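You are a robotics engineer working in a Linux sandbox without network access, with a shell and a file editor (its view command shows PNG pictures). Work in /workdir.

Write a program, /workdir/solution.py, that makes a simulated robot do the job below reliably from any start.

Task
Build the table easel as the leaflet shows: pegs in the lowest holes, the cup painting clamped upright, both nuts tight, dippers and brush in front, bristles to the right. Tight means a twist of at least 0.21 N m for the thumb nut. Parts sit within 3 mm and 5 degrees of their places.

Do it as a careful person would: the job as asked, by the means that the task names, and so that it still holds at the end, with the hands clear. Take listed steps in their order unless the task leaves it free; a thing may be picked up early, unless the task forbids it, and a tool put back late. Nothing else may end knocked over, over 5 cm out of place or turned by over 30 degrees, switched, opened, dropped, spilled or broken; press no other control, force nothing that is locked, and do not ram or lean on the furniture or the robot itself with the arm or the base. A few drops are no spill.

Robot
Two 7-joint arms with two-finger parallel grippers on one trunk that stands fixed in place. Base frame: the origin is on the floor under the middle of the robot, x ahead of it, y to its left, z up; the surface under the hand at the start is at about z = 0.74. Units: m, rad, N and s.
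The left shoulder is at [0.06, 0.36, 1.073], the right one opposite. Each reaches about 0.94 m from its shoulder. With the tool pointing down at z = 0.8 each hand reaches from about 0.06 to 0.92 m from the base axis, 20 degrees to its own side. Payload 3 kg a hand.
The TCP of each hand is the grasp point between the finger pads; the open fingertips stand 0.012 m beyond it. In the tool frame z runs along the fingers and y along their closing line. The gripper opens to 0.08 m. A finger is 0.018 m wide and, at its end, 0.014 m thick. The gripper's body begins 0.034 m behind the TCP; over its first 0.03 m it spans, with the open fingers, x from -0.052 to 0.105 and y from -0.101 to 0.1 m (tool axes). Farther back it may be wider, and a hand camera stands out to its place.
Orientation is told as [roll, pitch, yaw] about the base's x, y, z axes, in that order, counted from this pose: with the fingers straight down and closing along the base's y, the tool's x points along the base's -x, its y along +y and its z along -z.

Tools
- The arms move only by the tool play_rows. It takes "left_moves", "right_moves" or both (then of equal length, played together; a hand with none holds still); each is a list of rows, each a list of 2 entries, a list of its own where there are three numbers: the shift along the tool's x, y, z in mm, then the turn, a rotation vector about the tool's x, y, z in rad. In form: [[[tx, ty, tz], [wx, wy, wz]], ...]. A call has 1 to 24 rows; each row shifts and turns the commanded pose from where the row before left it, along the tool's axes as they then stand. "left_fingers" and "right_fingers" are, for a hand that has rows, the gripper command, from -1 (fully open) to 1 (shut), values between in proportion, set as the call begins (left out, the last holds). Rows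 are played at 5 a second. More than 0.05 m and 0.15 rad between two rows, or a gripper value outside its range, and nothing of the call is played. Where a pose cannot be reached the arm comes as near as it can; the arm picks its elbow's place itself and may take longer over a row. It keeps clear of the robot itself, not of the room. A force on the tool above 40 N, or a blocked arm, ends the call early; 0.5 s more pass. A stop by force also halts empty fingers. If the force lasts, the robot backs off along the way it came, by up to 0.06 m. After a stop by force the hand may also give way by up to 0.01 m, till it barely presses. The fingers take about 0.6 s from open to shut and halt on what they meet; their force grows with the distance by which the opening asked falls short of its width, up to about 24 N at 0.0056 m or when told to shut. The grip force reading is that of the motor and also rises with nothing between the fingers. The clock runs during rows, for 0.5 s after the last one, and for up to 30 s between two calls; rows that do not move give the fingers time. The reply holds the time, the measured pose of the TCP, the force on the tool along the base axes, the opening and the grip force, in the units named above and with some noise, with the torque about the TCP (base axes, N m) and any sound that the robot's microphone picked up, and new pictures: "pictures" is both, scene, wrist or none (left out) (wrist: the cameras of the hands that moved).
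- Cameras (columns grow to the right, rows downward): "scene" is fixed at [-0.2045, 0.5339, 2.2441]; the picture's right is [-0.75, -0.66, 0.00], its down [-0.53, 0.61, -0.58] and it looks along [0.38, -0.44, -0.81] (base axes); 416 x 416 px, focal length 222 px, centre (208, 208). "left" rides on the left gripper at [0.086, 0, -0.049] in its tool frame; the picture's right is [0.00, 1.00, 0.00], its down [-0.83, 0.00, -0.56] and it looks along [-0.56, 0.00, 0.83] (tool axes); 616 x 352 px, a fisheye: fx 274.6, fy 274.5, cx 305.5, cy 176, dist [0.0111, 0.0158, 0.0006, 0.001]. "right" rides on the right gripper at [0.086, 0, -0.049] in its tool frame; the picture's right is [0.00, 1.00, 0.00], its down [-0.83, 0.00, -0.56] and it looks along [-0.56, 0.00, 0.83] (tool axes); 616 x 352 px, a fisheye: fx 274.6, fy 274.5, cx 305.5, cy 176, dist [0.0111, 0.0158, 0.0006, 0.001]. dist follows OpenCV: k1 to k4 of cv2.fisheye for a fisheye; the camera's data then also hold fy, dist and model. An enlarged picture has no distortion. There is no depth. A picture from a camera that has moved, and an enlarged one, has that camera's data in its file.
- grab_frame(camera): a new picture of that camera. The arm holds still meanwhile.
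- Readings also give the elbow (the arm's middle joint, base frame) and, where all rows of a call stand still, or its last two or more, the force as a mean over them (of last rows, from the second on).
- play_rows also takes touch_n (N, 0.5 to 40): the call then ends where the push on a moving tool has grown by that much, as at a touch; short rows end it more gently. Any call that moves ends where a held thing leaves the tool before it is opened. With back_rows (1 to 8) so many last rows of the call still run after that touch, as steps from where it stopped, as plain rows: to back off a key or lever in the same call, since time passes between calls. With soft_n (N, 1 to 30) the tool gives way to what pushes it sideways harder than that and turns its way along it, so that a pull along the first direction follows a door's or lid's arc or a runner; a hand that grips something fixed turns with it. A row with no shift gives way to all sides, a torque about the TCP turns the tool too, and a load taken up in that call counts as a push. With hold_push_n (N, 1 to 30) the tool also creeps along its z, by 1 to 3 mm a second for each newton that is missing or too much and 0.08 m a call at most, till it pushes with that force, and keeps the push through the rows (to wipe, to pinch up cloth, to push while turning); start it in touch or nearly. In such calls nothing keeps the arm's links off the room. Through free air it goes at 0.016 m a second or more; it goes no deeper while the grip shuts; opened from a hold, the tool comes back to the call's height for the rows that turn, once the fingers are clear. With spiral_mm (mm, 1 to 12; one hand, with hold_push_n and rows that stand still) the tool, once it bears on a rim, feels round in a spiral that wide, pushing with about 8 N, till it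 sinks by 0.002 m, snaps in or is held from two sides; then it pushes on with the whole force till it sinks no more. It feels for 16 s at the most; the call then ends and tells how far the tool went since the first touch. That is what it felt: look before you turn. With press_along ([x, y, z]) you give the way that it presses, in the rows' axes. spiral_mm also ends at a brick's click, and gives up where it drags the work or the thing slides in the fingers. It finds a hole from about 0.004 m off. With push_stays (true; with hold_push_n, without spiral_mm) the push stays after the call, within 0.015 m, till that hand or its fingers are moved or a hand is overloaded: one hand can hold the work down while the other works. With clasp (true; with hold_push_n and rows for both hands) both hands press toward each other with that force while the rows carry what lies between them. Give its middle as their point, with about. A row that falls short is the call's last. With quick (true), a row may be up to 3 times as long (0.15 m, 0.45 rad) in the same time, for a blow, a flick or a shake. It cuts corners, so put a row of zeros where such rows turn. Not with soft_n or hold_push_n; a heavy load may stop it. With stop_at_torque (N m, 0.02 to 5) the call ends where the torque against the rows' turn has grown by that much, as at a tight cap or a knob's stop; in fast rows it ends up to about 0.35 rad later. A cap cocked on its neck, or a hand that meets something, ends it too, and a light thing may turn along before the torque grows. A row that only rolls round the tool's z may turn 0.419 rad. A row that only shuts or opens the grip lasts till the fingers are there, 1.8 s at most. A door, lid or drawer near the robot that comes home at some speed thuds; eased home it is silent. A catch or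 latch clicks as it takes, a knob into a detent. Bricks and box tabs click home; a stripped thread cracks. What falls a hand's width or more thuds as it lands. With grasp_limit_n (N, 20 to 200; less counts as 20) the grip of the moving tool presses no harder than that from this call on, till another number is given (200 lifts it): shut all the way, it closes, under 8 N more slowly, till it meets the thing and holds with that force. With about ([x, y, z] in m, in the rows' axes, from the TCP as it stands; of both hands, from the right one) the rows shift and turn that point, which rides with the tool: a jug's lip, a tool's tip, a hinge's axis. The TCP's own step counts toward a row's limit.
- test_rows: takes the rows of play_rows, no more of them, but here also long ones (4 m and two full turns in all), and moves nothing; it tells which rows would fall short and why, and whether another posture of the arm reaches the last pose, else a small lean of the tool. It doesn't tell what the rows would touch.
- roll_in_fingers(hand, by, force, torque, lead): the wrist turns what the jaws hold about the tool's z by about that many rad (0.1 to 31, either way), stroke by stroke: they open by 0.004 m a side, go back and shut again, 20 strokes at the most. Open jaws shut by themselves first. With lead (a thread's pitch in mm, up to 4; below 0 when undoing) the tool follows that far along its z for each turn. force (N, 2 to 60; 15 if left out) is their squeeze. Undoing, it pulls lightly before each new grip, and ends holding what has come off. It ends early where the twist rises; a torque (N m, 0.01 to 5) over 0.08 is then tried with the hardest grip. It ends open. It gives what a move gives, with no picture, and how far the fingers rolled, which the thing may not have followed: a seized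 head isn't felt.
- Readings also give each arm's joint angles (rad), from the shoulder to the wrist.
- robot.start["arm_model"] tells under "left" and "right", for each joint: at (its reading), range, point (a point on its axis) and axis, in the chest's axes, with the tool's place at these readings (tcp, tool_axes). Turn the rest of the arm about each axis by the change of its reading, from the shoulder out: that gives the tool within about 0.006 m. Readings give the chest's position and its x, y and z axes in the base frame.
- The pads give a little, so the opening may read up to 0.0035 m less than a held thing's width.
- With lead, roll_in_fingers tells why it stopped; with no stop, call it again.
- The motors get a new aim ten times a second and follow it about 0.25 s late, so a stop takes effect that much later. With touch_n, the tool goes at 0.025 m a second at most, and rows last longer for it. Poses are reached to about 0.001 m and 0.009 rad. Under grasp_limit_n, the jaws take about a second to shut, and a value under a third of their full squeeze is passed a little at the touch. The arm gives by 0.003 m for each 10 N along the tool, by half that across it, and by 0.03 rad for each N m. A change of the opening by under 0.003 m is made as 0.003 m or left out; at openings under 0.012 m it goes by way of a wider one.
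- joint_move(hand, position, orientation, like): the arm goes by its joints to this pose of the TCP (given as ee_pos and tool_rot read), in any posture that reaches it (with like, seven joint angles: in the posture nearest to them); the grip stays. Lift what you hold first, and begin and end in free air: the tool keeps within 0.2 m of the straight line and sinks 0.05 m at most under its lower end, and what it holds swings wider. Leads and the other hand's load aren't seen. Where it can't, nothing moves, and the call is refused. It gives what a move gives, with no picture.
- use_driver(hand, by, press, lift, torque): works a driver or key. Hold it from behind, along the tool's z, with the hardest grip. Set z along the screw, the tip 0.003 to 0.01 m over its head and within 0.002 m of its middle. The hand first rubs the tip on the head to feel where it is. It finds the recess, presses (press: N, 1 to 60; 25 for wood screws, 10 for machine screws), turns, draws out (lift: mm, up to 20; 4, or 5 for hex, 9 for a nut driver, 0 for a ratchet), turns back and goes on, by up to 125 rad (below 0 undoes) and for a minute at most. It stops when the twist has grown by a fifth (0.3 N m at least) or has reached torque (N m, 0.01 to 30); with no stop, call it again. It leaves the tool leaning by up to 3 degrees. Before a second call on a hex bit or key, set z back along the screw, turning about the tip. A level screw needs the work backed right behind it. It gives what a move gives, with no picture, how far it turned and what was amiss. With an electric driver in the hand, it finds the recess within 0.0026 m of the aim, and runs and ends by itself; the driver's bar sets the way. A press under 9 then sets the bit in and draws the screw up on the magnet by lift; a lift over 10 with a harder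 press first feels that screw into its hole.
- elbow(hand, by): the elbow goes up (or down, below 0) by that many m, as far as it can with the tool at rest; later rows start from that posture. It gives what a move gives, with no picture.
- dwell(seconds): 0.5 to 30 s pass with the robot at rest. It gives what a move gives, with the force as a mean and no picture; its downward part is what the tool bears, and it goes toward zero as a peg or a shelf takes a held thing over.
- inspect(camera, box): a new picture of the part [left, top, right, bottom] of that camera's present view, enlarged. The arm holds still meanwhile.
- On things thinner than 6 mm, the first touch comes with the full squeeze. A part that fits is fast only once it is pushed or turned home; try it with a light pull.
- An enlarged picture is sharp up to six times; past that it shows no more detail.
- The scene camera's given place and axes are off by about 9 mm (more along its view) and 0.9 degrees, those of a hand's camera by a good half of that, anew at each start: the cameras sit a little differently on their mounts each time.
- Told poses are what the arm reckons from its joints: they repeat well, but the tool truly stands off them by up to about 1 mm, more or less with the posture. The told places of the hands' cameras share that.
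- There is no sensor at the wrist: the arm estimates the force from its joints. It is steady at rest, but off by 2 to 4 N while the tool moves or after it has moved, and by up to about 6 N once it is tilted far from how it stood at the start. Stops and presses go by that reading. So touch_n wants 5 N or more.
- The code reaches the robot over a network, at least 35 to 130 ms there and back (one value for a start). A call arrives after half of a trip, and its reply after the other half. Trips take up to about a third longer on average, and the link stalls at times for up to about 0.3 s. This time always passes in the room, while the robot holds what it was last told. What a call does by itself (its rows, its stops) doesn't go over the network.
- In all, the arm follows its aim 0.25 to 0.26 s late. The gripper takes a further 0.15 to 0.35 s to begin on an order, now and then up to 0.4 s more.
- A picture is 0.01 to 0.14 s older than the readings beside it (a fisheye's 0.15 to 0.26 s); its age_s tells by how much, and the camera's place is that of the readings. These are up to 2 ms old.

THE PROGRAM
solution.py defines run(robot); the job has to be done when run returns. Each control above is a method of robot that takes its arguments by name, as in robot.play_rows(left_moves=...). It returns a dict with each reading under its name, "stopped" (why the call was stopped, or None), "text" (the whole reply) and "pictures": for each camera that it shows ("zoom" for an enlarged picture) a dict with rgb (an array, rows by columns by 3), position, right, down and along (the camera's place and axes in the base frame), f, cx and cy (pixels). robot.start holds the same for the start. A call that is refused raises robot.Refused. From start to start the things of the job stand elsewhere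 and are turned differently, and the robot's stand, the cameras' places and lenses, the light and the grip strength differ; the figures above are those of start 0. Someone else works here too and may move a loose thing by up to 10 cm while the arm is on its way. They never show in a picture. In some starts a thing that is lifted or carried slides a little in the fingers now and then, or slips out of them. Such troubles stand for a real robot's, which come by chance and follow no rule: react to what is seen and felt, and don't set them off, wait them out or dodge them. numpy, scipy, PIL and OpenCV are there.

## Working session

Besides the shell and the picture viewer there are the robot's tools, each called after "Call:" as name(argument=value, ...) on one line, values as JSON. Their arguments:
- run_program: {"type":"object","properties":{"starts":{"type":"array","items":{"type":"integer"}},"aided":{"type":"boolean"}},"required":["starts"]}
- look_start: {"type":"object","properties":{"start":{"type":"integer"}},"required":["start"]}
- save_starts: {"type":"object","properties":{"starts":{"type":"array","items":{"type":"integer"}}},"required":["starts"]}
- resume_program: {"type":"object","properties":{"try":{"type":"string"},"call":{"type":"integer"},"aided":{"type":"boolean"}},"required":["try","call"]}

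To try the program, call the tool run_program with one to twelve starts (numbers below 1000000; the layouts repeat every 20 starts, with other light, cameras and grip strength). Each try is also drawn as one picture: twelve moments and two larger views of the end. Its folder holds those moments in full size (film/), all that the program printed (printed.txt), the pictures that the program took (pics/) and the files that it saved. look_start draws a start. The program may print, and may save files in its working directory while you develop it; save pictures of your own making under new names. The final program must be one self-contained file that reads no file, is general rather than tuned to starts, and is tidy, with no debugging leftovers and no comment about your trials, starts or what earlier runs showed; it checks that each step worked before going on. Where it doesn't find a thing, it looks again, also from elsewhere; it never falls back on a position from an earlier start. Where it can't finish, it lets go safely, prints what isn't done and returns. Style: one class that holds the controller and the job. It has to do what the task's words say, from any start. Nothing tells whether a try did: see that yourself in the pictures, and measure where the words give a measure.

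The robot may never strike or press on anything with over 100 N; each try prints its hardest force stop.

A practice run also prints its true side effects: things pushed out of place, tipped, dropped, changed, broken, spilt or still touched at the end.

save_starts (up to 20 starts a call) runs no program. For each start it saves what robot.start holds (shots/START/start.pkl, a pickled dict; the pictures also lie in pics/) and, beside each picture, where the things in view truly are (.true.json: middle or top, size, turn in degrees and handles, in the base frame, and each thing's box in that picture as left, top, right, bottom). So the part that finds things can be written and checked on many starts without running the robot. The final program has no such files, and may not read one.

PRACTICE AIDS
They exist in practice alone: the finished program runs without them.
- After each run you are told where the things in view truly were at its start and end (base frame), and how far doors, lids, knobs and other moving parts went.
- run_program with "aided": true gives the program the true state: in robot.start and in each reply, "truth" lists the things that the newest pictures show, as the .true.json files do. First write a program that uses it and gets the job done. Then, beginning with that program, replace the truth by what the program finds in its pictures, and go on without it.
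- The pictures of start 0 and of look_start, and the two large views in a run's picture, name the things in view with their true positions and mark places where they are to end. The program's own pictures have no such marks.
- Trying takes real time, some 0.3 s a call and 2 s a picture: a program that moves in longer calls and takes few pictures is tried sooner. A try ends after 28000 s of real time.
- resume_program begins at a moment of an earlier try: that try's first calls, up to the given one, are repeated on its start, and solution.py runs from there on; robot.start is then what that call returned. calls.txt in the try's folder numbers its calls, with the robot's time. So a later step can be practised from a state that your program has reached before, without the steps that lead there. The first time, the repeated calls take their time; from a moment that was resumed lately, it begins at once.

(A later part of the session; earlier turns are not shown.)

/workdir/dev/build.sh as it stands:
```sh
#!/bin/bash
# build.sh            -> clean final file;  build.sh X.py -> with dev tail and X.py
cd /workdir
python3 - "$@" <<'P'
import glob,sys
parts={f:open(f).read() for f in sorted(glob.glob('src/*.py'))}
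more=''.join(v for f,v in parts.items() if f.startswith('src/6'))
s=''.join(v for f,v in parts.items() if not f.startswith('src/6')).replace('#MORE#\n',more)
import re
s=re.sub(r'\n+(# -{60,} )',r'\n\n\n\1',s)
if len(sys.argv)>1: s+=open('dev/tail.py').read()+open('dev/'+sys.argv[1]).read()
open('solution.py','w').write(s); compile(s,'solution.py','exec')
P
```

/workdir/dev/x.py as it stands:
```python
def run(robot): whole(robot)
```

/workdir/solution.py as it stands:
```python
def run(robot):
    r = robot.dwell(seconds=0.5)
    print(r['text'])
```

Call:
resume_program(try="053_start200", call=64)

```text
start 200: the program ran to its end; ended at 133 s after 1 calls; force stops 0; side effects: easel mast1 is still touched; picture: runs/056_start200/film.png
truly, at the start (base frame, m): easel foot middle [0.7, 0.123, 0.771], turned -139.0 degrees; easel upright middle [0.878, 0.466, 0.877], turned -90.0 degrees; ledge peg middle [0.802, -0.094, 0.768], turned -90.0 degrees; thick washer middle [0.801, -0.224, 0.763], turned -90.0 degrees; small steel dipper middle [0.714, -0.233, 0.767], turned -11.0 degrees; easel upright middle [0.878, 0.366, 0.877], turned -90.0 degrees; ledge peg middle [0.802, -0.154, 0.768], turned -90.0 degrees; thick washer middle [0.801, -0.284, 0.763], turned -90.0 degrees; small steel dipper middle [0.716, -0.284, 0.767], turned -90.0 degrees; dark easel ledge middle [0.623, 0.485, 0.763], turned -106.0 degrees; small cup painting middle [0.886, -0.195, 0.817], turned -90.0 degrees; easel clamp bar middle [0.739, 0.401, 0.761], turned -90.0 degrees; easel head rail middle [0.811, 0.401, 0.758], turned -90.0 degrees; black study brush middle [0.636, -0.184, 0.768], turned -90.0 degrees; thumb nut middle [0.717, -0.094, 0.76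], turned -90.0 degrees; thumb nut middle [0.716, -0.154, 0.76], turned -90.0 degrees
truly, at the end (base frame, m): easel foot middle [0.673, 0.093, 0.771], turned -59.0 degrees; easel upright middle [0.878, 0.465, 0.877], turned -90.0 degrees; thick washer middle [0.801, -0.224, 0.763], turned -90.0 degrees; small steel dipper middle [0.714, -0.233, 0.767], turned -11.0 degrees; easel upright middle [0.878, 0.365, 0.913], turned -90.0 degrees; ledge peg middle [0.802, -0.154, 0.768], turned -90.0 degrees; thick washer middle [0.801, -0.284, 0.763], turned -90.0 degrees; small steel dipper middle [0.716, -0.284, 0.767], turned -90.0 degrees; dark easel ledge middle [0.623, 0.485, 0.763], turned -106.0 degrees; small cup painting middle [0.886, -0.195, 0.817], turned -90.0 degrees; easel clamp bar middle [0.739, 0.401, 0.761], turned -90.0 degrees; easel head rail middle [0.811, 0.401, 0.758], turned -90.0 degrees; black study brush middle [0.636, -0.184, 0.768], turned -90.0 degrees; thumb nut middle [0.717, -0.094, 0.76], turned -90.0 degrees; thumb nut middle [0.716, -0.154, 0.76], turned -90.0 degrees; easel leaflet middle [1.079, 0.486, 0.873], turned -80.0 degrees
time_s: 133.0
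left_ee_pos: [0.8761, 0.3656, 0.9916]
left_tool_rot: [0.011, -0.876, -0.001]
left_contact_force: [0.2, -2.6, -2.0]
left_mean force: [0.15, -2.61, -1.99]
left_ft_torque: [0.02, 0.08, 0.05]
left_width: 0.0241
left_grasp_force: 30.3
left_joint angles: [-0.007, 0.698, -0.007, 1.637, -0.047, -0.068, 0.042]
left_elbow: [0.3259, 0.363, 1.2621]
right_ee_pos: [0.6995, -0.2937, 0.9132]
right_tool_rot: [0.0, 0.159, 0.267]
right_contact_force: [-1.6, -1.5, 0.5]
right_mean force: [-1.74, -1.51, 0.41]
right_ft_torque: [0.2, -0.09, 0.04]
right_width: 0.0801
right_grasp_force: 0.0
right_joint angles: [0.108, 0.545, 0.002, 1.684, -0.03, 1.07, -0.141]
right_elbow: [0.2929, -0.3349, 1.3009]
chest position: [-0.0001, 0.0001, 1.0732]
chest axes: [[1.0, 0.0, 0.0], [0.0, 1.0, 0.0], [0.0, 0.0, 1.0]]
```

```bash
cd /workdir; dev/build.sh x.py
```

```text
(no output)
```

Call:
run_program(starts=[200,203])

```text
start 200: the program ran to its end; ended at 1227 s after 530 calls; force stops 0; side effects: none; picture: runs/057_start200/film.png
truly, at the start (base frame, m): easel foot middle [0.7, 0.123, 0.771], turned -139.0 degrees; easel upright middle [0.878, 0.466, 0.877], turned -90.0 degrees; ledge peg middle [0.802, -0.094, 0.768], turned -90.0 degrees; thick washer middle [0.801, -0.224, 0.763], turned -90.0 degrees; small steel dipper middle [0.714, -0.233, 0.767], turned -11.0 degrees; easel upright middle [0.878, 0.366, 0.877], turned -90.0 degrees; ledge peg middle [0.802, -0.154, 0.768], turned -90.0 degrees; thick washer middle [0.801, -0.284, 0.763], turned -90.0 degrees; small steel dipper middle [0.716, -0.284, 0.767], turned -90.0 degrees; dark easel ledge middle [0.623, 0.485, 0.763], turned -106.0 degrees; small cup painting middle [0.886, -0.195, 0.817],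 turned -90.0 degrees; easel clamp bar middle [0.739, 0.401, 0.761], turned -90.0 degrees; easel head rail middle [0.811, 0.401, 0.758], turned -90.0 degrees; black study brush middle [0.636, -0.184, 0.768], turned -90.0 degrees; thumb nut middle [0.717, -0.094, 0.76], turned -90.0 degrees; thumb nut middle [0.716, -0.154, 0.76], turned -90.0 degrees
truly, at the end (base frame, m): easel foot middle [0.673, 0.096, 0.771], turned -60.0 degrees; easel upright middle [0.652, 0.199, 0.877], turned 120.0 degrees; ledge peg middle [0.747, 0.023, 0.801], turned -60.0 degrees; thick washer middle [0.752, 0.026, 0.984], turned -74.0 degrees; small steel dipper middle [0.627, 0.116, 0.773], turned 5.0 degrees; easel upright middle [0.753, 0.027, 0.877], turned -60.0 degrees; ledge peg middle [0.645, 0.195, 0.8], turned -60.0 degrees; thick washer middle [0.652, 0.199, 0.984], turned -74.0 degrees; small steel dipper middle [0.668, 0.046, 0.773], turned -120.0 degrees; dark easel ledge middle [0.693, 0.108, 0.818], turned -60.0 degrees; small cup painting middle [0.687, 0.104, 0.876], turned -60.0 degrees; easel clamp bar middle [0.695, 0.108, 0.943], turned -60.0 degrees; easel head rail middle [0.703, 0.113, 0.977], turned 120.0 degrees; black study brush middle [0.615, 0.061, 0.79], turned -59.0 degrees; thumb nut middle [0.652, 0.199, 0.994], turned -177.0 degrees; thumb nut middle [0.752, 0.026, 0.994], turned -86.0 degrees
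[527] The easel is built.

start 203: the program ran to its end; ended at 609 s after 259 calls; force stops 10, the hardest at 52 N; side effects: easel mast0 is still touched; picture: runs/057_start203/film.png
truly, at the start (base frame, m): easel foot middle [0.693, -0.003, 0.771], turned 88.0 degrees; easel upright middle [0.888, 0.367, 0.877], turned -91.0 degrees; ledge peg middle [0.808, -0.192, 0.768], turned -91.0 degrees; thick washer middle [0.806, -0.322, 0.763], turned -91.0 degrees; small steel dipper middle [0.721, -0.321, 0.767], turned -91.0 degrees; easel upright middle [0.887, 0.267, 0.877], turned -91.0 degrees; ledge peg middle [0.808, -0.252, 0.768], turned -91.0 degrees; thick washer middle [0.806, -0.382, 0.763], turned -91.0 degrees; small steel dipper middle [0.721, -0.381, 0.767], turned -91.0 degrees; dark easel ledge middle [0.599, 0.353, 0.76], turned -87.0 degrees; small cup painting middle [0.892, -0.293, 0.817], turned -91.0 degrees; easel clamp bar middle [0.745, 0.331, 0.761], turned 85.0 degrees; easel head rail middle [0.821, 0.303, 0.758], turned -91.0 degrees; black study brush middle [0.642, -0.28, 0.768], turned -91.0 degrees; thumb nut middle [0.706, -0.18, 0.76], turned 99.0 degrees; thumb nut middle [0.708, -0.258, 0.76], turned -137.0 degrees
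truly, at the end (base frame, m): easel foot middle [0.689, 0.034, 0.771], turned -67.0 degrees; easel upright middle [0.766, 0.222, 0.869], turned -99.0 degrees; ledge peg middle [0.808, -0.192, 0.768], turned -91.0 degrees; thick washer middle [0.806, -0.322, 0.763], turned -91.0 degrees; small steel dipper middle [0.721, -0.321, 0.767], turned -91.0 degrees; easel upright middle [0.761, -0.044, 0.877], turned -67.0 degrees; ledge peg middle [0.807, -0.252, 0.768], turned -91.0 degrees; thick washer middle [0.806, -0.382, 0.763], turned -91.0 degrees; small steel dipper middle [0.721, -0.381, 0.767], turned -91.0 degrees; dark easel ledge middle [0.598, 0.353, 0.759], turned -87.0 degrees; small cup painting middle [0.892, -0.293, 0.817], turned -91.0 degrees; easel clamp bar middle [0.717, 0.309, 0.761], turned -85.0 degrees; easel head rail middle [0.822, 0.305, 0.758], turned -91.0 degrees; black study brush middle [0.642, -0.28, 0.768], turned -91.0 degrees; thumb nut middle [0.706, -0.18, 0.76], turned 99.0 degrees; thumb nut middle [0.708, -0.258, 0.76], turned -137.0 degrees
 its seat.
[121] !!! Trying again: no hand can bring the left upright to its seat.
[197] !!! Trying again: the left upright stopped 28 mm short.
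[223] !!! Trying again: the left upright stopped 29 mm short.
[247] !!! Trying again: the left upright stopped 29 mm short.
[250] !!! Trying again: the left hand did not get there (stopped in row 4 (left hand): the force on the tool passed its limit at 48 N (the readings are from after the stop); the commanded pose is now the measured one).
[251] !!! Giving up: the left hand did not get there (stopped (left hand): the force on the tool passed its limit at 48 N (the readings are from after the stop); the commanded pose is now the measured one). Not done: the left upright, the right peg, the left peg, the ledge, the painting, the clamp, the rail, the right washer, the left washer, the right nut, the check of the left washer, the left nut, the tightening of the right nut, the tightening of the left nut, the right dipper, the left dipper, the brush, the check of the painting.
[252] !!! Trying again: the left hand did not get there (stopped (left hand): the force on the tool passed its limit at 48 N (the readings are from after the stop); the commanded pose is now the measured one).
[253] !!! Trying again: the left hand did not get there (stopped (left hand): the force on the tool passed its limit at 52 N (the readings are from after the stop); the commanded pose is now the measured one).
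[254] !!! Trying again: the left hand did not get there (stopped (left hand): the force on the tool passed its limit at 50 N (the readings are from after the stop); the commanded pose is now the measured one).
[255] !!! Trying again: the left hand did not get there (stopped (left hand): the force on the tool passed its limit at 49 N (the readings are from after the stop); the commanded pose is now the measured one).
[256] !!! Trying again: the left hand did not get there (stopped (left hand): the force on the tool passed its limit at 51 N (the readings are from after the stop); the commanded pose is now the measured one).
[257] !!! Trying again: the left hand did not get there (stopped (left hand): the force on the tool passed its limit at 47 N (the readings are from after the stop); the commanded pose is now the measured one).
[258] !!! Trying again: the left hand did not get there (stopped (left hand): the force on the tool passed its limit at 46 N (the readings are from after the stop); the commanded pose is now the measured one).
```

```bash
cd /workdir; grep -n -v -E '^\[[0-9]+\]    (fit|detect|obs|gap)' runs/057_start203/log.txt | awk -F'[][]' '$2>=75' | cut -c1-230 | head -190
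```

```text
129:[75]    INHAND right upright [ 0.12  0.03  0.37 -0.09  0.42 -0.15]
130:[76]    play left {} to [759.56 -50.33 990.02] err [ 0.44  0.23 -0.82] [-4.51 -1.24 -7.39] F [-0.6 -0.1 -0.3] w 23.9
131:[77]    slide left {} by [-0.92  0.13 -3.18] left [ 0.48 -0.27 -0.68] F [-1.6 -0.7  0.4] w 23.9
132:[78]    slide left {'touch_n': 6} by [ 0.31 -0.36 -9.68] left [-0.19 -0.46 -0.28] F [-0.8 -1.  -0.2] w 23.9
133:[79]    slide left {'touch_n': 26} by [ -0.01   0.54 -36.28] left [  0.59   1.14 -15.48] F [-1.4  1.  25.1] w 23.9
134:[80]    slide left {} by [-0.01 -0.01  7.62] left [-0.01 -0.21  7.62] F [-0.1 -0.6 14. ] w 23.9
135:[81]    slide left {} by [-0.   -0.    4.29] left [-0.3  -0.1   4.29] F [-0.8 -0.9  7.9] w 23.9
136:[82]    slide left {} by [-0.   -0.    2.46] left [-0.2  -0.2   2.46] F [-1.  -0.8  3.9] w 23.9
137:[83]    fingers left 40 39.9 0.0 F [-1.8  0.   1. ]
138:[84]    slide left {} by [-0.24 -0.16 50.52] left [ 0.16 -0.06  0.12] F [-0.7  0.4 -2.3] w 39.9
140:[86]    went [(758, -49, 1070), (410, 403, 1123)] left tcp [ 410.  404. 1123.] tw 38 lean 0.00 elbow [ -65.  344. 1374.] side -0 q [-0.13 -0.65  0.    2.55  0.    1.25 -0.12] t 182.1 dq 0.0
141:[87]    went [(761, -338, 909), (760, -141, 1006)] right tcp [ 761. -141. 1006.] tw 30 lean 0.18 elbow [ 302. -295. 1282.] side 2 q [ 0.26  0.62  0.    1.35  0.2   1.13 -1.38] t 184.1 dq 0.03
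146:[88]   off seat [ 0.42 -0.21  0.12 -0.02  0.04  0.35]
147:[88] === STATE right upright robot time 184.1 real 211
148:[88] TAKE left upright left 2.0 [891.19 367.63 956.  ] [  0.   -35.    -0.86] opening 40
149:[89]    went [(410, 404, 1123), (860, 368, 1001)] left tcp [ 860.  368. 1001.] tw 44 lean 0.02 elbow [ 311.  367. 1282.] side 3 q [-0.04  0.62  0.03  1.58 -0.01  0.33 -0.03] t 187.5 dq 0.03
150:[90]    fingers left 80.0 80.19999999999999 0.1 F [-1.7 -0.3  2.4]
153:[92]    play left {'left_fingers': 0.0} to [870.47 367.22 980.55] err [-0.37  0.68 -0.45] [ 4.02  1.75 -5.41] F [-1.9  0.   1.1] w 39.9
154:[93]    play left {'touch_n': 7} to [887.88 367.12 956.11] err [-0.28  0.28  0.29] [ 4.02  1.75 -5.41] F [-0.3 -0.4  0.4] w 39.9
155:[94]    fingers left 0 23.900000000000002 41.1 F [-0.4 -0.5  0.3]
156:[95]    >> play_rows stopped in row 11 (left hand): the held thing left the tool; the commanded pose is now the measured one
157:[95]    STOP stopped in row 11 (left hand): the held thing left the tool; the commanded pose is now the measured one
158:[95] !!! Trying again: the left upright slipped out of the fingers.
159:[95] === STATE trouble robot time 196.5 real 221
160:[95] SEEK left upright [889.99 366.08 791.73] [-0.49 -0.58  0.08]
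161:[96]    went [(888, 368, 992), (801, 368, 1029)] left tcp [ 800.  368. 1029.] tw 44 lean 0.00 elbow [ 293.  365. 1302.] side 2 q [-0.03  0.54  0.02  1.46 -0.01  0.96 -0.01] t 198.2 dq 0.02
162:[97]    fingers left 80.0 80.19999999999999 0.1 F [-0.3 -0.6  0. ]
164:[99]    went [(801, 368, 1029), (728, 429, 1034)] left tcp [ 729.  429. 1034.] tw 39 lean 0.01 elbow [ 288.  382. 1306.] side -1 q [-0.09  0.52 -0.01  1.4  -0.01  1.38 -0.1 ] t 202.3 dq 0.01
183:[101]    went [(729, 429, 1034), (790, 373, 961)] left tcp [790. 372. 962.] tw 28 lean 0.03 elbow [ 310.  367. 1283.] side 1 q [-0.03  0.62  0.01  1.49  0.02  0.94 -0.3 ] t 221.7 dq 0.01
202:[102] found left upright NOT
203:[103]    went [(790, 372, 962), (728, 240, 1034)] left tcp [ 728.  240. 1034.] tw 40 lean 0.01 elbow [ 292.  322. 1300.] side 4 q [ 0.15  0.55  0.04  1.36 -0.04  1.4  -0.07] t 241.0 dq 0.05
210:[104] found left upright [796.18 350.56 764.  ] [90.    0.    0.42]
211:[105]    went [(728, 240, 1034), (797, 338, 877)] left tcp [797. 339. 877.] tw -51 lean 0.43 elbow [ 349.  396. 1221.] side 9 q [-0.17  0.85  0.14  1.33  0.4   1.04 -1.86] t 247.2 dq 0.03
214:[108]    went [(761, -141, 1006), (742, 135, 1020)] right tcp [742. 136. 877.] tw -20 lean 0.20 elbow [ 320. -187. 1167.] side 2 q [ 0.57  1.02  0.06  1.11  0.25  0.62 -0.63] t 253.0 dq 0.03
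217:[111]    went [(612, 41, 920), (410, -403, 1123)] right tcp [ 410. -404. 1123.] tw -38 lean 0.00 elbow [ -65. -347. 1374.] side -3 q [-0.11 -0.65 -0.01  2.55 -0.    1.24 -0.12] t 258.1 dq 0.01
218:[112]    went [(797, 338, 877), (807, 266, 917)] left tcp [807. 266. 917.] tw -52 lean 0.07 elbow [ 343.  320. 1231.] side 1 q [ 0.14  0.81 -0.    1.25 -0.07  1.08 -1.66] t 259.6 dq 0.02
221:[113]    sought left upright loose [796.72 351.04 764.  ] [90.    0.    0.36]
222:[113] !!! Trying again: no hand can bring the left upright to its seat.
223:[113] === STATE trouble robot time 259.6 real 321
224:[113] SEEK left upright [796.72 351.04 764.  ] [90.    0.    0.36]
225:[114]    went [(807, 266, 917), (775, 432, 1034)] left tcp [ 775.  432. 1035.] tw -33 lean 0.15 elbow [ 306.  374. 1288.] side -0 q [-0.05  0.6  -0.02  1.3  -0.15  1.28 -1.33] t 279.5 dq 0.01
232:[115] found left upright [798.51 353.92 767.18] [91.4  -6.71  0.32]
233:[116]    went [(775, 432, 1035), (771, 338, 878)] left tcp [772. 338. 878.] tw -34 lean 0.43 elbow [ 324.  392. 1262.] side 7 q [-0.16  0.7   0.14  1.6   0.49  0.81 -1.71] t 284.3 dq 0.02
236:[118]    went [(772, 338, 878), (705, 178, 878)] left tcp [705. 178. 878.] tw 94 lean 0.34 elbow [ 273.  270. 1304.] side -5 q [ 0.47  0.53 -0.18  1.94 -0.58  0.44  1.35] t 289.7 dq 0.03
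239:[120]    went [(705, 178, 878), (761, 166, 902)] left tcp [761. 166. 902.] tw 123 lean 0.18 elbow [ 315.  270. 1256.] side -5 q [ 0.36  0.72 -0.07  1.46 -0.16  0.93  1.45] t 291.6 dq 0.03
242:[121]    sought left upright loose [797.56 351.21 764.  ] [90.    0.    0.38]
243:[121] !!! Trying again: no hand can bring the left upright to its seat.
244:[121] === STATE trouble robot time 291.6 real 363
245:[121] SEEK left upright [797.56 351.21 764.  ] [90.    0.    0.38]
246:[122]    went [(761, 166, 902), (776, 270, 1034)] left tcp [ 776.  270. 1035.] tw 125 lean 0.15 elbow [ 307.  337. 1285.] side -3 q [ 0.1   0.61 -0.01  1.28  0.17  1.28  1.35] t 313.8 dq 0.04
253:[123] found left upright [800.55 133.26 760.78] [  86.98    5.56 -179.61]
254:[124]    went [(776, 270, 1035), (799, 364, 880)] left tcp [800. 364. 880.] tw -53 lean 0.43 elbow [ 350.  406. 1216.] side 9 q [-0.2   0.86  0.14  1.29  0.39  1.08 -1.87] t 321.8 dq 0.03
257:[126]    went [(800, 364, 880), (704, 309, 880)] left tcp [704. 310. 880.] tw 18 lean 0.22 elbow [ 274.  368. 1319.] side 9 q [-0.13  0.47  0.23  2.11  0.5   0.2  -0.94] t 324.3 dq 0.02
260:[128]    went [(704, 310, 880), (694, 226, 880)] left tcp [693. 226. 880.] tw 74 lean 0.22 elbow [ 265.  294. 1319.] side -7 q [ 0.39  0.47 -0.21  2.1  -0.54  0.21  0.99] t 328.1 dq 0.01
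263:[129]    sought left upright loose [799.46 135.   764.  ] [  90.      0.   -179.54]
264:[129] TAKE clamp left 14.0 [742.86 304.38 777.  ] [ 0.  -0.  84.9] opening 61
265:[130]    went [(693, 226, 880), (743, 304, 832)] left tcp [743. 304. 832.] tw 135 lean 0.00 elbow [ 329.  335. 1257.] side -3 q [ 0.1   0.72 -0.02  1.65  0.02  0.78  1.55] t 350.2 dq 0.02
268:[132]    play left {'left_fingers': -0.5249999999999999} to [742.24 303.1  806.84] err [-0.04 -0.1   0.16] [-1.27  3.22  1.57] F [-0.2  0.8  1.3] w 61.2
269:[133]    play left {'touch_n': 7} to [742.25 303.17 776.84] err [ 0.05 -0.17  0.96] [-1.27  3.22  1.57] F [-0.4  0.6  0.4] w 61.2
270:[134]    fingers left 0 48.300000000000004 40.9 F [-1.1  0.6  0.6]
271:[135]    play left {} to [742.25 303.17 806.84] err [-0.05 -0.27  0.16] [-1.27  3.22  1.57] F [ 0.5  0.1 -0.7] w 48.3
272:[135] PUT clamp
273:[137]    went [(742, 303, 807), (410, 403, 920), (707, 338, 813)] left tcp [707. 338. 813.] tw -44 lean 0.00 elbow [ 319.  352. 1272.] side 1 q [ 0.03  0.66  0.01  1.82 -0.01  0.66 -1.55] t 364.7 dq 0.01
274:[138]    play left {} to [707.22 337.56 797.96] err [-0.62 -0.36  0.44] [-1.1   1.96 -1.03] F [-0.9  0.6  0.8] w 48.3
275:[139]    play left {} to [707.22 337.56 795.96] err [-0.02 -0.76  0.64] [ 3.9  -4.04 -0.02] F [-0.1  1.4  0.5] w 48.3
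276:[140]    slide left {} by [ 0.12  0.87 -4.72] left [0.72 0.17 0.68] F [1.4 1.1 0.1] w 48.3
277:[141]    slide left {'touch_n': 6} by [ 0.73  0.22 -8.38] left [-0.27 -0.48 -0.68] F [1.1 0.8 1.2] w 48.3
278:[142]    >> play_rows stopped in row 7 (left hand): the force on the tool changed by as much as was asked; the commanded pose now lies on the row's line, as far along as the tool got
279:[142]    STOP stopped in row 7 (left hand): the force on the tool changed by as much as was asked; the commanded pose now lies on the row's line, as far along as the tool got
280:[142]    slide left {'touch_n': 7.0} by [ -0.22  -0.35 -11.3 ] left [ 0.28  0.35 -6.9 ] F [0.2 1.1 1.6] w 48.3
281:[143]    fingers left 61 61.199999999999996 0.1 F [0.3 0.8 1.5]
282:[144]    slide left {} by [ 0.23  0.27 33.67] left [-0.17  0.47  0.47] F [ 0.5  1.6 -0.8] w 61.2
283:[144] TAKE left upright left 43.6 [799.26 160.   771.5 ] [-0.   -0.   90.46] opening 22
284:[145]    went [(708, 337, 812), (799, 160, 826)] left tcp [799. 160. 826.] tw 151 lean 0.00 elbow [ 360.  277. 1172.] side -2 q [ 0.28  1.01 -0.02  1.14  0.02  1.    1.83] t 411.0 dq 0.02
285:[146]    fingers left 80.0 80.19999999999999 0.2 F [-1.   1.9  0.8]
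288:[148]    play left {'left_fingers': 0.44999999999999996} to [798.3  160.17 802.11] err [-0.    0.43  0.09] [ 1.17 -3.71  5.89] F [0.  1.3 0.9] w 21.7
289:[149]    play left {'touch_n': 7} to [798.57 160.37 772.11] err [-0.17 -0.17  0.59] [ 1.17 -3.71  5.89] F [-0.3  1.   0.7] w 21.7
290:[150]    fingers left 0 15.6 41.4 F [-0.1  0.7  0.9]
291:[151]    play left {} to [798.57 160.37 802.11] err [ 0.03 -0.37 -0.01] [ 1.16 -1.71  5.88] F [ 0.3  2.  -0.7] w 15.6
292:[151] PUT left upright
293:[154]    went [(644, 202, 870), (712, 400, 870)] left tcp [781. 404. 806.] tw -49 lean 0.00 elbow [ 355.  384. 1211.] side 6 q [-0.09  0.88  0.04  1.43 -0.04  0.83 -1.62] t 429.9 dq 0.04
294:[155]    play left {} to [781.73 404.34 791.99] err [-0.13 -0.44 -0.59] [ 2.9  -2.13 -2.02] F [-0.6  1.9  0.3] w 15.6
295:[156]    play left {} to [781.73 404.34 789.99] err [-0.43 -0.64 -0.69] [ 2.9  -2.13 -2.02] F [-0.2  1.4  0.5] w 15.6
296:[157]    slide left {} by [ 0.51  0.65 -3.26] left [-0.29 -0.25 -0.06] F [0.2 0.8 1.1] w 15.6
297:[158]    slide left {'touch_n': 6} by [-0.29 -0.25 -9.06] left [ 0.01 -0.45  0.34] F [0.2 1.2 1.1] w 15.6
298:[159]    >> play_rows stopped in row 10 (left hand): the force on the tool changed by as much as was asked; the commanded pose now lies on the row's line, as far along as the tool got
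299:[159]    STOP stopped in row 10 (left hand): the force on the tool changed by as much as was asked; the commanded pose now lies on the row's line, as far along as the tool got
300:[159]    slide left {'touch_n': 7.0} by [  0.01  -0.45 -10.16] left [-0.39  0.35 -5.96] F [-0.3  0.9  1.7] w 15.6
301:[160]    fingers left 22 21.7 0.0 F [-0.1  1.3  1.4]
302:[161]    slide left {} by [-0.39  0.37 34.59] left [ 0.61 -0.33 -0.01] F [ 0.3  1.3 -0.2] w 21.7
303:[161] TAKE left upright left 24.2 [779.26 239.79 769.36] [ -0.    40.   -90.86] opening 30
304:[163]    went [(781, 405, 807), (779, 204, 870)] left tcp [779. 204. 812.] tw -18 lean 0.60 elbow [ 355.  232. 1133.] side -8 q [ 0.44  1.13 -0.14  1.   -0.54  1.32 -1.  ] t 444.8 dq 0.01
305:[164]    fingers left 80.0 79.8 0.0 F [-0.4 -0.2 -1.5]
308:[166]    play left {'left_fingers': 0.25} to [778.64 220.68 794.84] err [-0.24 -0.68  0.16] [ 0.43 -1.85  1.79] F [-0.7 -0.3  0. ] w 30.0
309:[167]    >> play_rows stopped in row 9 (left hand): the force on the tool changed by as much as was asked; the commanded pose now lies on the row's line, as far along as the tool got
310:[167]    STOP stopped in row 9 (left hand): the force on the tool changed by as much as was asked; the commanded pose now lies on the row's line, as far along as the tool got
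311:[167]    play left {'touch_n': 7} to [778.92 239.71 771.65] err [ 1.08 -5.11  7.05] [-8.67 -3.85 -0.56] F [ 0.   0.1 -1.1] w 30.0
312:[168]    play left {'left_fingers': 0.5} to [778.64 220.68 794.84] err [-1.04 -1.08  0.56] [-2.85  3.15  3.33] F [ 1.5  0.6 -2.4] w 20.1
313:[169]    play left {'touch_n': 7} to [778.92 239.71 771.65] err [ 0.88  1.09 -0.15] [ 4.86  2.15 -3.63] F [-0.2 -1.1 -1.4] w 20.1
314:[170]    fingers left 0 16.0 40.9 F [ 0.4 -0.4 -1.7]
315:[171]    play left {} to [778.92 239.71 801.65] err [ 0.38  1.19 -0.05] [ 5.33 -3.85 -0.53] F [ 0.1  0.9 -2.6] w 16.0
316:[171] PUT left upright
317:[173]    went [(779, 241, 1020), (661, 128, 995)] left tcp [661. 128. 996.] tw 7 lean 0.59 elbow [ 207.  318. 1361.] side -15 q [ 0.23  0.23  0.09  2.11  1.41  0.53 -1.94] t 464.3 dq 0.02
318:[174]    play left {} to [660.85 128.41 980.34] err [-0.05  0.09 -0.24] [ 3.11 -2.31 -0.66] F [1.1 1.5 4.4] w 16.0
320:[176]    went [(410, -403, 1123), (573, 25, 870)] right tcp [629.  66. 850.] tw -23 lean 0.31 elbow [ 336. -302. 1237.] side -95 q [ 0.05  0.82  0.56  1.95 -0.3  -0.12 -0.4 ] t 470.6 dq 0.22
326:[180]    went [(573, 25, 870), (526, -77, 1077)] right tcp [ 663.    6. 1077.] tw 12 lean 0.06 elbow [ 257. -234. 1301.] side 1 q [ 0.57  0.54 -0.01  1.27 -0.06  1.37 -0.99] t 477.7 dq 0.01
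332:[184]    went [(663, 6, 1077), (410, -403, 920), (304, 61, 920)] right tcp [383. 199. 910.] tw -131 lean 0.65 elbow [ -59.  -84. 1199.] side 198 q [-0.9  -1.07  1.94  1.92  0.39  0.7   1.29] t 489.3 dq 2.21
338:[185]    INHAND left upright [-1.39 -0.06  1.03 -0.02  0.36  0.04]
339:[186]    play left {} to [660.52 130.55 977.73] err [ 0.48  0.05 -0.43] [ 2.48 -4.05  3.25] F [-0.9  1.6  2.9] w 16.0
340:[187]    slide left {} by [-0.98  0.55 -3.6 ] left [0.42 0.55 0.3 ] F [0.9 1.3 3.2] w 16.0
341:[188]    >> play_rows stopped in row 6 (left hand): the force on the tool changed by as much as was asked; the commanded pose now lies on the row's line, as far along as the tool got
342:[188]    STOP stopped in row 6 (left hand): the force on the tool changed by as much as was asked; the commanded pose now lies on the row's line, as far along as the tool got
343:[188]    slide left {'touch_n': 6} by [ 0.42  0.57 -8.7 ] left [ 0.02  0.37 -7.3 ] F [0.4 1.3 4.5] w 16.0
344:[189]    slide left {} by [1.15 0.98 1.71] left [ 0.55  0.28 -0.19] F [0.  0.8 2.5] w 16.0
345:[190]    >> play_rows stopped in row 5 (left hand): the force on the tool changed by as much as was asked; the commanded pose now lies on the row's line, as far along as the tool got
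346:[190]    STOP stopped in row 5 (left hand): the force on the tool changed by as much as was asked; the commanded pose now lies on the row's line, as far along as the tool got
347:[190]    slide left {'touch_n': 6} by [ 0.56  0.31 -9.19] left [-0.44 -0.49 -7.49] F [-0.4  0.5  4. ] w 16.0
348:[191]    slide left {} by [-2.5  -1.67  1.5 ] left [0.4  0.83 0.5 ] F [0.1 1.  2.2] w 16.0
349:[192]    >> play_rows stopped in row 6 (left hand): the force on the tool changed by as much as was asked; the commanded pose now lies on the row's line, as far along as the tool got
350:[192]    STOP stopped in row 6 (left hand): the force on the tool changed by as much as was asked; the commanded pose now lies on the row's line, as far along as the tool got
351:[192]    slide left {'touch_n': 6} by [ 0.19  0.74 -8.5 ] left [ 0.29 -0.26 -7.3 ] F [-0.5  2.   3.8] w 16.0
352:[193]    slide left {} by [0.57 1.37 1.71] left [-0.43  0.47 -0.19] F [-1.2  1.3  2.3] w 16.0
353:[194]    >> play_rows stopped in row 6 (left hand): the force on the tool changed by as much as was asked; the commanded pose now lies on the row's line, as far along as the tool got
354:[194]    STOP stopped in row 6 (left hand): the force on the tool changed by as much as was asked; the commanded pose now lies on the row's line, as far along as the tool got
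355:[194]    slide left {'touch_n': 6} by [-0.21  0.61 -9.19] left [ 0.29 -0.09 -7.29] F [-0.5  1.3  4.1] w 16.0
356:[195]    slide left {} by [ 1.55 -2.39  1.7 ] left [0.25 0.71 0.3 ] F [-0.1  1.4  1.9] w 16.0
357:[196]    >> play_rows stopped in row 5 (left hand): the force on the tool changed by as much as was asked; the commanded pose now lies on the row's line, as far along as the tool got
358:[196]    STOP stopped in row 5 (left hand): the force on the tool changed by as much as was asked; the commanded pose now lies on the row's line, as far along as the tool got
359:[196]    slide left {'touch_n': 6} by [ 0.26  0.74 -8.7 ] left [-0.54 -0.06 -7.5 ] F [-0.6  1.3  3.9] w 16.0
360:[197]    slide left {} by [-0.97  1.15  7.5 ] left [0.63 0.25 0.8 ] F [-0.9  1.3  1.6] w 16.0
361:[197] !!! Trying again: the left upright stopped 28 mm short.
362:[197] === STATE trouble robot time 507.0 real 607
363:[197] PUT left upright
364:[198]    went [(660, 131, 979), (661, 131, 995)] left tcp [660. 130. 994.] tw 7 lean 0.60 elbow [ 208.  319. 1361.] side -15 q [ 0.21  0.23  0.1   2.11  1.44  0.54 -1.97] t 508.0 dq 0.03
365:[199]    play left {} to [660.52 130.54 979.73] err [0.58 0.56 0.77] [-4.76  4.94 -4.42] F [-0.9  2.2  3.8] w 16.0
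367:[202]    went [(303, 61, 910), (574, 26, 850)] right tcp [630.  68. 850.] tw -23 lean 0.31 elbow [ 339. -306. 1235.] side -101 q [ 0.04  0.83  0.56  1.93 -0.45 -0.11 -0.27] t 517.1 dq 0.37
373:[206]    went [(574, 26, 870), (527, -76, 1078)] right tcp [ 663.    8. 1077.] tw 12 lean 0.06 elbow [ 258. -234. 1300.] side 0 q [ 0.57  0.55 -0.01  1.27 -0.06  1.37 -0.99] t 524.3 dq 0.01
379:[210]    went [(663, 8, 1077), (410, -403, 920), (412, 20, 920)] right tcp [459.  71. 888.] tw -78 lean 0.43 elbow [  52. -122. 1297.] side 140 q [ 1.9   0.65 -0.98  2.41  0.08 -0.16  0.82] t 536.2 dq 1.75
385:[211]    INHAND left upright [-0.43 -0.2   0.31  0.09  0.05 -0.1 ]
386:[212]    play left {} to [660.48 131.11 977.52] err [ 0.42 -0.41  0.48] [-3.36  6.45 -6.35] F [0.5 3.5 3.3] w 16.0
387:[213]    slide left {} by [ 0.59 -0.4  -4.45] left [-0.01 -0.5  -0.05] F [0.4 2.5 3.8] w 16.0
388:[214]    >> play_rows stopped in row 6 (left hand): the force on the tool changed by as much as was asked; the commanded pose now lies on the row's line, as far along as the tool got
389:[214]    STOP stopped in row 6 (left hand): the force on the tool changed by as much as was asked; the commanded pose now lies on the row's line, as far along as the tool got
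390:[214]    slide left {'touch_n': 6} by [-0.01 -0.48 -9.05] left [-0.11 -0.68 -7.65] F [0.7 2.1 4.6] w 16.0
391:[215]    slide left {} by [ 1.02 -0.07  1.36] left [-0.08 -0.37  0.76] F [1.  1.5 3.3] w 16.0
392:[216]    >> play_rows stopped in row 6 (left hand): the force on the tool changed by as much as was asked; the commanded pose now lies on the row's line, as far along as the tool got
393:[216]    STOP stopped in row 6 (left hand): the force on the tool changed by as much as was asked; the commanded pose now lies on the row's line, as far along as the tool got
394:[216]    slide left {'touch_n': 6} by [ 0.15 -0.23 -8.25] left [-0.15 -0.23 -7.55] F [0.5 1.4 4.4] w 16.0
395:[217]    slide left {} by [-2.65 -1.63  1.45] left [0.15 0.97 0.45] F [-0.1  1.8  3.2] w 16.0
396:[218]    >> play_rows stopped in row 6 (left hand): the force on the tool changed by as much as was asked; the commanded pose now lies on the row's line, as far along as the tool got
397:[218]    STOP stopped in row 6 (left hand): the force on the tool changed by as much as was asked; the commanded pose now lies on the row's line, as far along as the tool got
398:[218]    slide left {'touch_n': 6} by [ 0.17  0.99 -8.55] left [ 0.37 -0.01 -7.75] F [0.5 2.1 4.4] w 16.0
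399:[219]    slide left {} by [0.75 1.67 1.26] left [0.05 1.27 0.46] F [0.3 1.9 3.7] w 16.0
400:[220]    >> play_rows stopped in row 6 (left hand): the force on the tool changed by as much as was asked; the commanded pose now lies on the row's line, as far along as the tool got
401:[220]    STOP stopped in row 6 (left hand): the force on the tool changed by as much as was asked; the commanded pose now lies on the row's line, as far along as the tool got
402:[220]    slide left {'touch_n': 6} by [ 0.05  1.29 -8.54] left [ 0.15 -0.61 -7.54] F [0.8 2.3 5.2] w 16.0
403:[221]    slide left {} by [ 1.41 -2.9   1.45] left [-0.59  0.9   0.45] F [-0.5  2.6  2.7] w 16.0
404:[222]    >> play_rows stopped in row 6 (left hand): the force on the tool changed by as much as was asked; the commanded pose now lies on the row's line, as far along as the tool got
405:[222]    STOP stopped in row 6 (left hand): the force on the tool changed by as much as was asked; the commanded pose now lies on the row's line, as far along as the tool got
406:[222]    slide left {'touch_n': 6} by [-0.37  1.04 -8.55] left [ 0.23  0.24 -7.75] F [-0.9  2.1  4.3] w 16.0
407:[223]    slide left {} by [-0.5   1.29  7.25] left [0.1  0.29 0.55] F [0.7 1.4 3.3] w 16.0
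408:[223] !!! Trying again: the left upright stopped 29 mm short.
409:[223] === STATE trouble robot time 554.1 real 678
410:[223] PUT left upright
411:[224]    went [(661, 130, 979), (660, 131, 995)] left tcp [661. 131. 995.] tw 7 lean 0.60 elbow [ 208.  319. 1362.] side -16 q [ 0.21  0.23  0.11  2.11  1.44  0.54 -1.97] t 555.0 dq 0.03
412:[225]    play left {} to [660.48 131.11 979.52] err [ 0.02 -0.11  0.18] [1.1  0.45 0.68] F [-0.3  0.9  3.6] w 16.0
414:[227]    went [(459, 71, 888), (574, 25, 870)] right tcp [629.  67. 849.] tw -23 lean 0.31 elbow [ 340. -308. 1232.] side -103 q [ 0.03  0.84  0.56  1.92 -0.53 -0.11 -0.2 ] t 562.4 dq 0.45
420:[231]    went [(573, 25, 870), (527, -76, 1077)] right tcp [ 663.    7. 1077.] tw 12 lean 0.07 elbow [ 258. -235. 1301.] side -1 q [ 0.56  0.55  0.    1.27 -0.07  1.37 -0.99] t 569.7 dq 0.01
426:[234]    went [(603, -30, 1077), (530, -9, 1037)] right tcp [ 530.   -8. 1037.] tw -37 lean 0.03 elbow [ 143. -299. 1383.] side 0 q [ 0.63  0.07  0.01  2.13  0.04  0.76 -0.17] t 573.6 dq 0.01
432:[235]    INHAND left upright [-0.08  1.27 -0.01 -0.16  0.01 -0.39]
433:[236]    play left {} to [659.74 130.53 977.55] err [ 0.16 -0.33 -0.05] [ 4.32  0.63 -0.95] F [-0.6  2.3  3.4] w 16.0
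434:[237]    slide left {} by [ 0.49  0.56 -3.94] left [ 0.29 -0.64  0.16] F [-1.3  2.4  3.8] w 16.0
435:[238]    >> play_rows stopped in row 6 (left hand): the force on the tool changed by as much as was asked; the commanded pose now lies on the row's line, as far along as the tool got
436:[238]    STOP stopped in row 6 (left hand): the force on the tool changed by as much as was asked; the commanded pose now lies on the row's line, as far along as the tool got
437:[238]    slide left {'touch_n': 6} by [ 0.29 -0.62 -8.84] left [ 0.29 -0.02 -7.54] F [-0.8  3.3  4.7] w 16.0
438:[239]    slide left {} by [1.21 0.48 1.46] left [0.11 0.38 0.26] F [-0.5  2.8  3. ] w 16.0
439:[240]    >> play_rows stopped in row 6 (left hand): the force on the tool changed by as much as was asked; the commanded pose now lies on the row's line, as far along as the tool got
440:[240]    STOP stopped in row 6 (left hand): the force on the tool changed by as much as was asked; the commanded pose now lies on the row's line, as far along as the tool got
441:[240]    slide left {'touch_n': 6} by [ 0.32  0.52 -8.74] left [-0.18  0.42 -7.44] F [0.  2.2 4. ] w 16.0
442:[241]    slide left {} by [-2.45 -0.87  1.56] left [ 0.55 -0.17  0.16] F [0.1 2.4 3.1] w 16.0
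443:[242]    >> play_rows stopped in row 6 (left hand): the force on the tool changed by as much as was asked; the commanded pose now lies on the row's line, as far along as the tool got
444:[242]    STOP stopped in row 6 (left hand): the force on the tool changed by as much as was asked; the commanded pose now lies on the row's line, as far along as the tool got
445:[242]    slide left {'touch_n': 6} by [ 0.45 -0.21 -8.85] left [ 0.55 -0.61 -7.45] F [0.4 2.2 4. ] w 16.0
446:[243]    slide left {} by [1.15 1.2  1.56] left [-0.05  0.4   0.26] F [0.2 1.6 3.5] w 16.0
447:[244]    >> play_rows stopped in row 6 (left hand): the force on the tool changed by as much as was asked; the commanded pose now lies on the row's line, as far along as the tool got
448:[244]    STOP stopped in row 6 (left hand): the force on the tool changed by as much as was asked; the commanded pose now lies on the row's line, as far along as the tool got
449:[244]    slide left {'touch_n': 6} by [-0.04  0.42 -8.74] left [-0.04  0.32 -7.54] F [1.2 1.4 4.7] w 16.0
450:[245]    slide left {} by [ 1.22 -1.97  1.46] left [-0.78 -0.17  0.26] F [0.7 1.6 2.9] w 16.0
451:[246]    >> play_rows stopped in row 6 (left hand): the force on the tool changed by as much as was asked; the commanded pose now lies on the row's line, as far along as the tool got
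452:[246]    STOP stopped in row 6 (left hand): the force on the tool changed by as much as was asked; the commanded pose now lies on the row's line, as far along as the tool got
```

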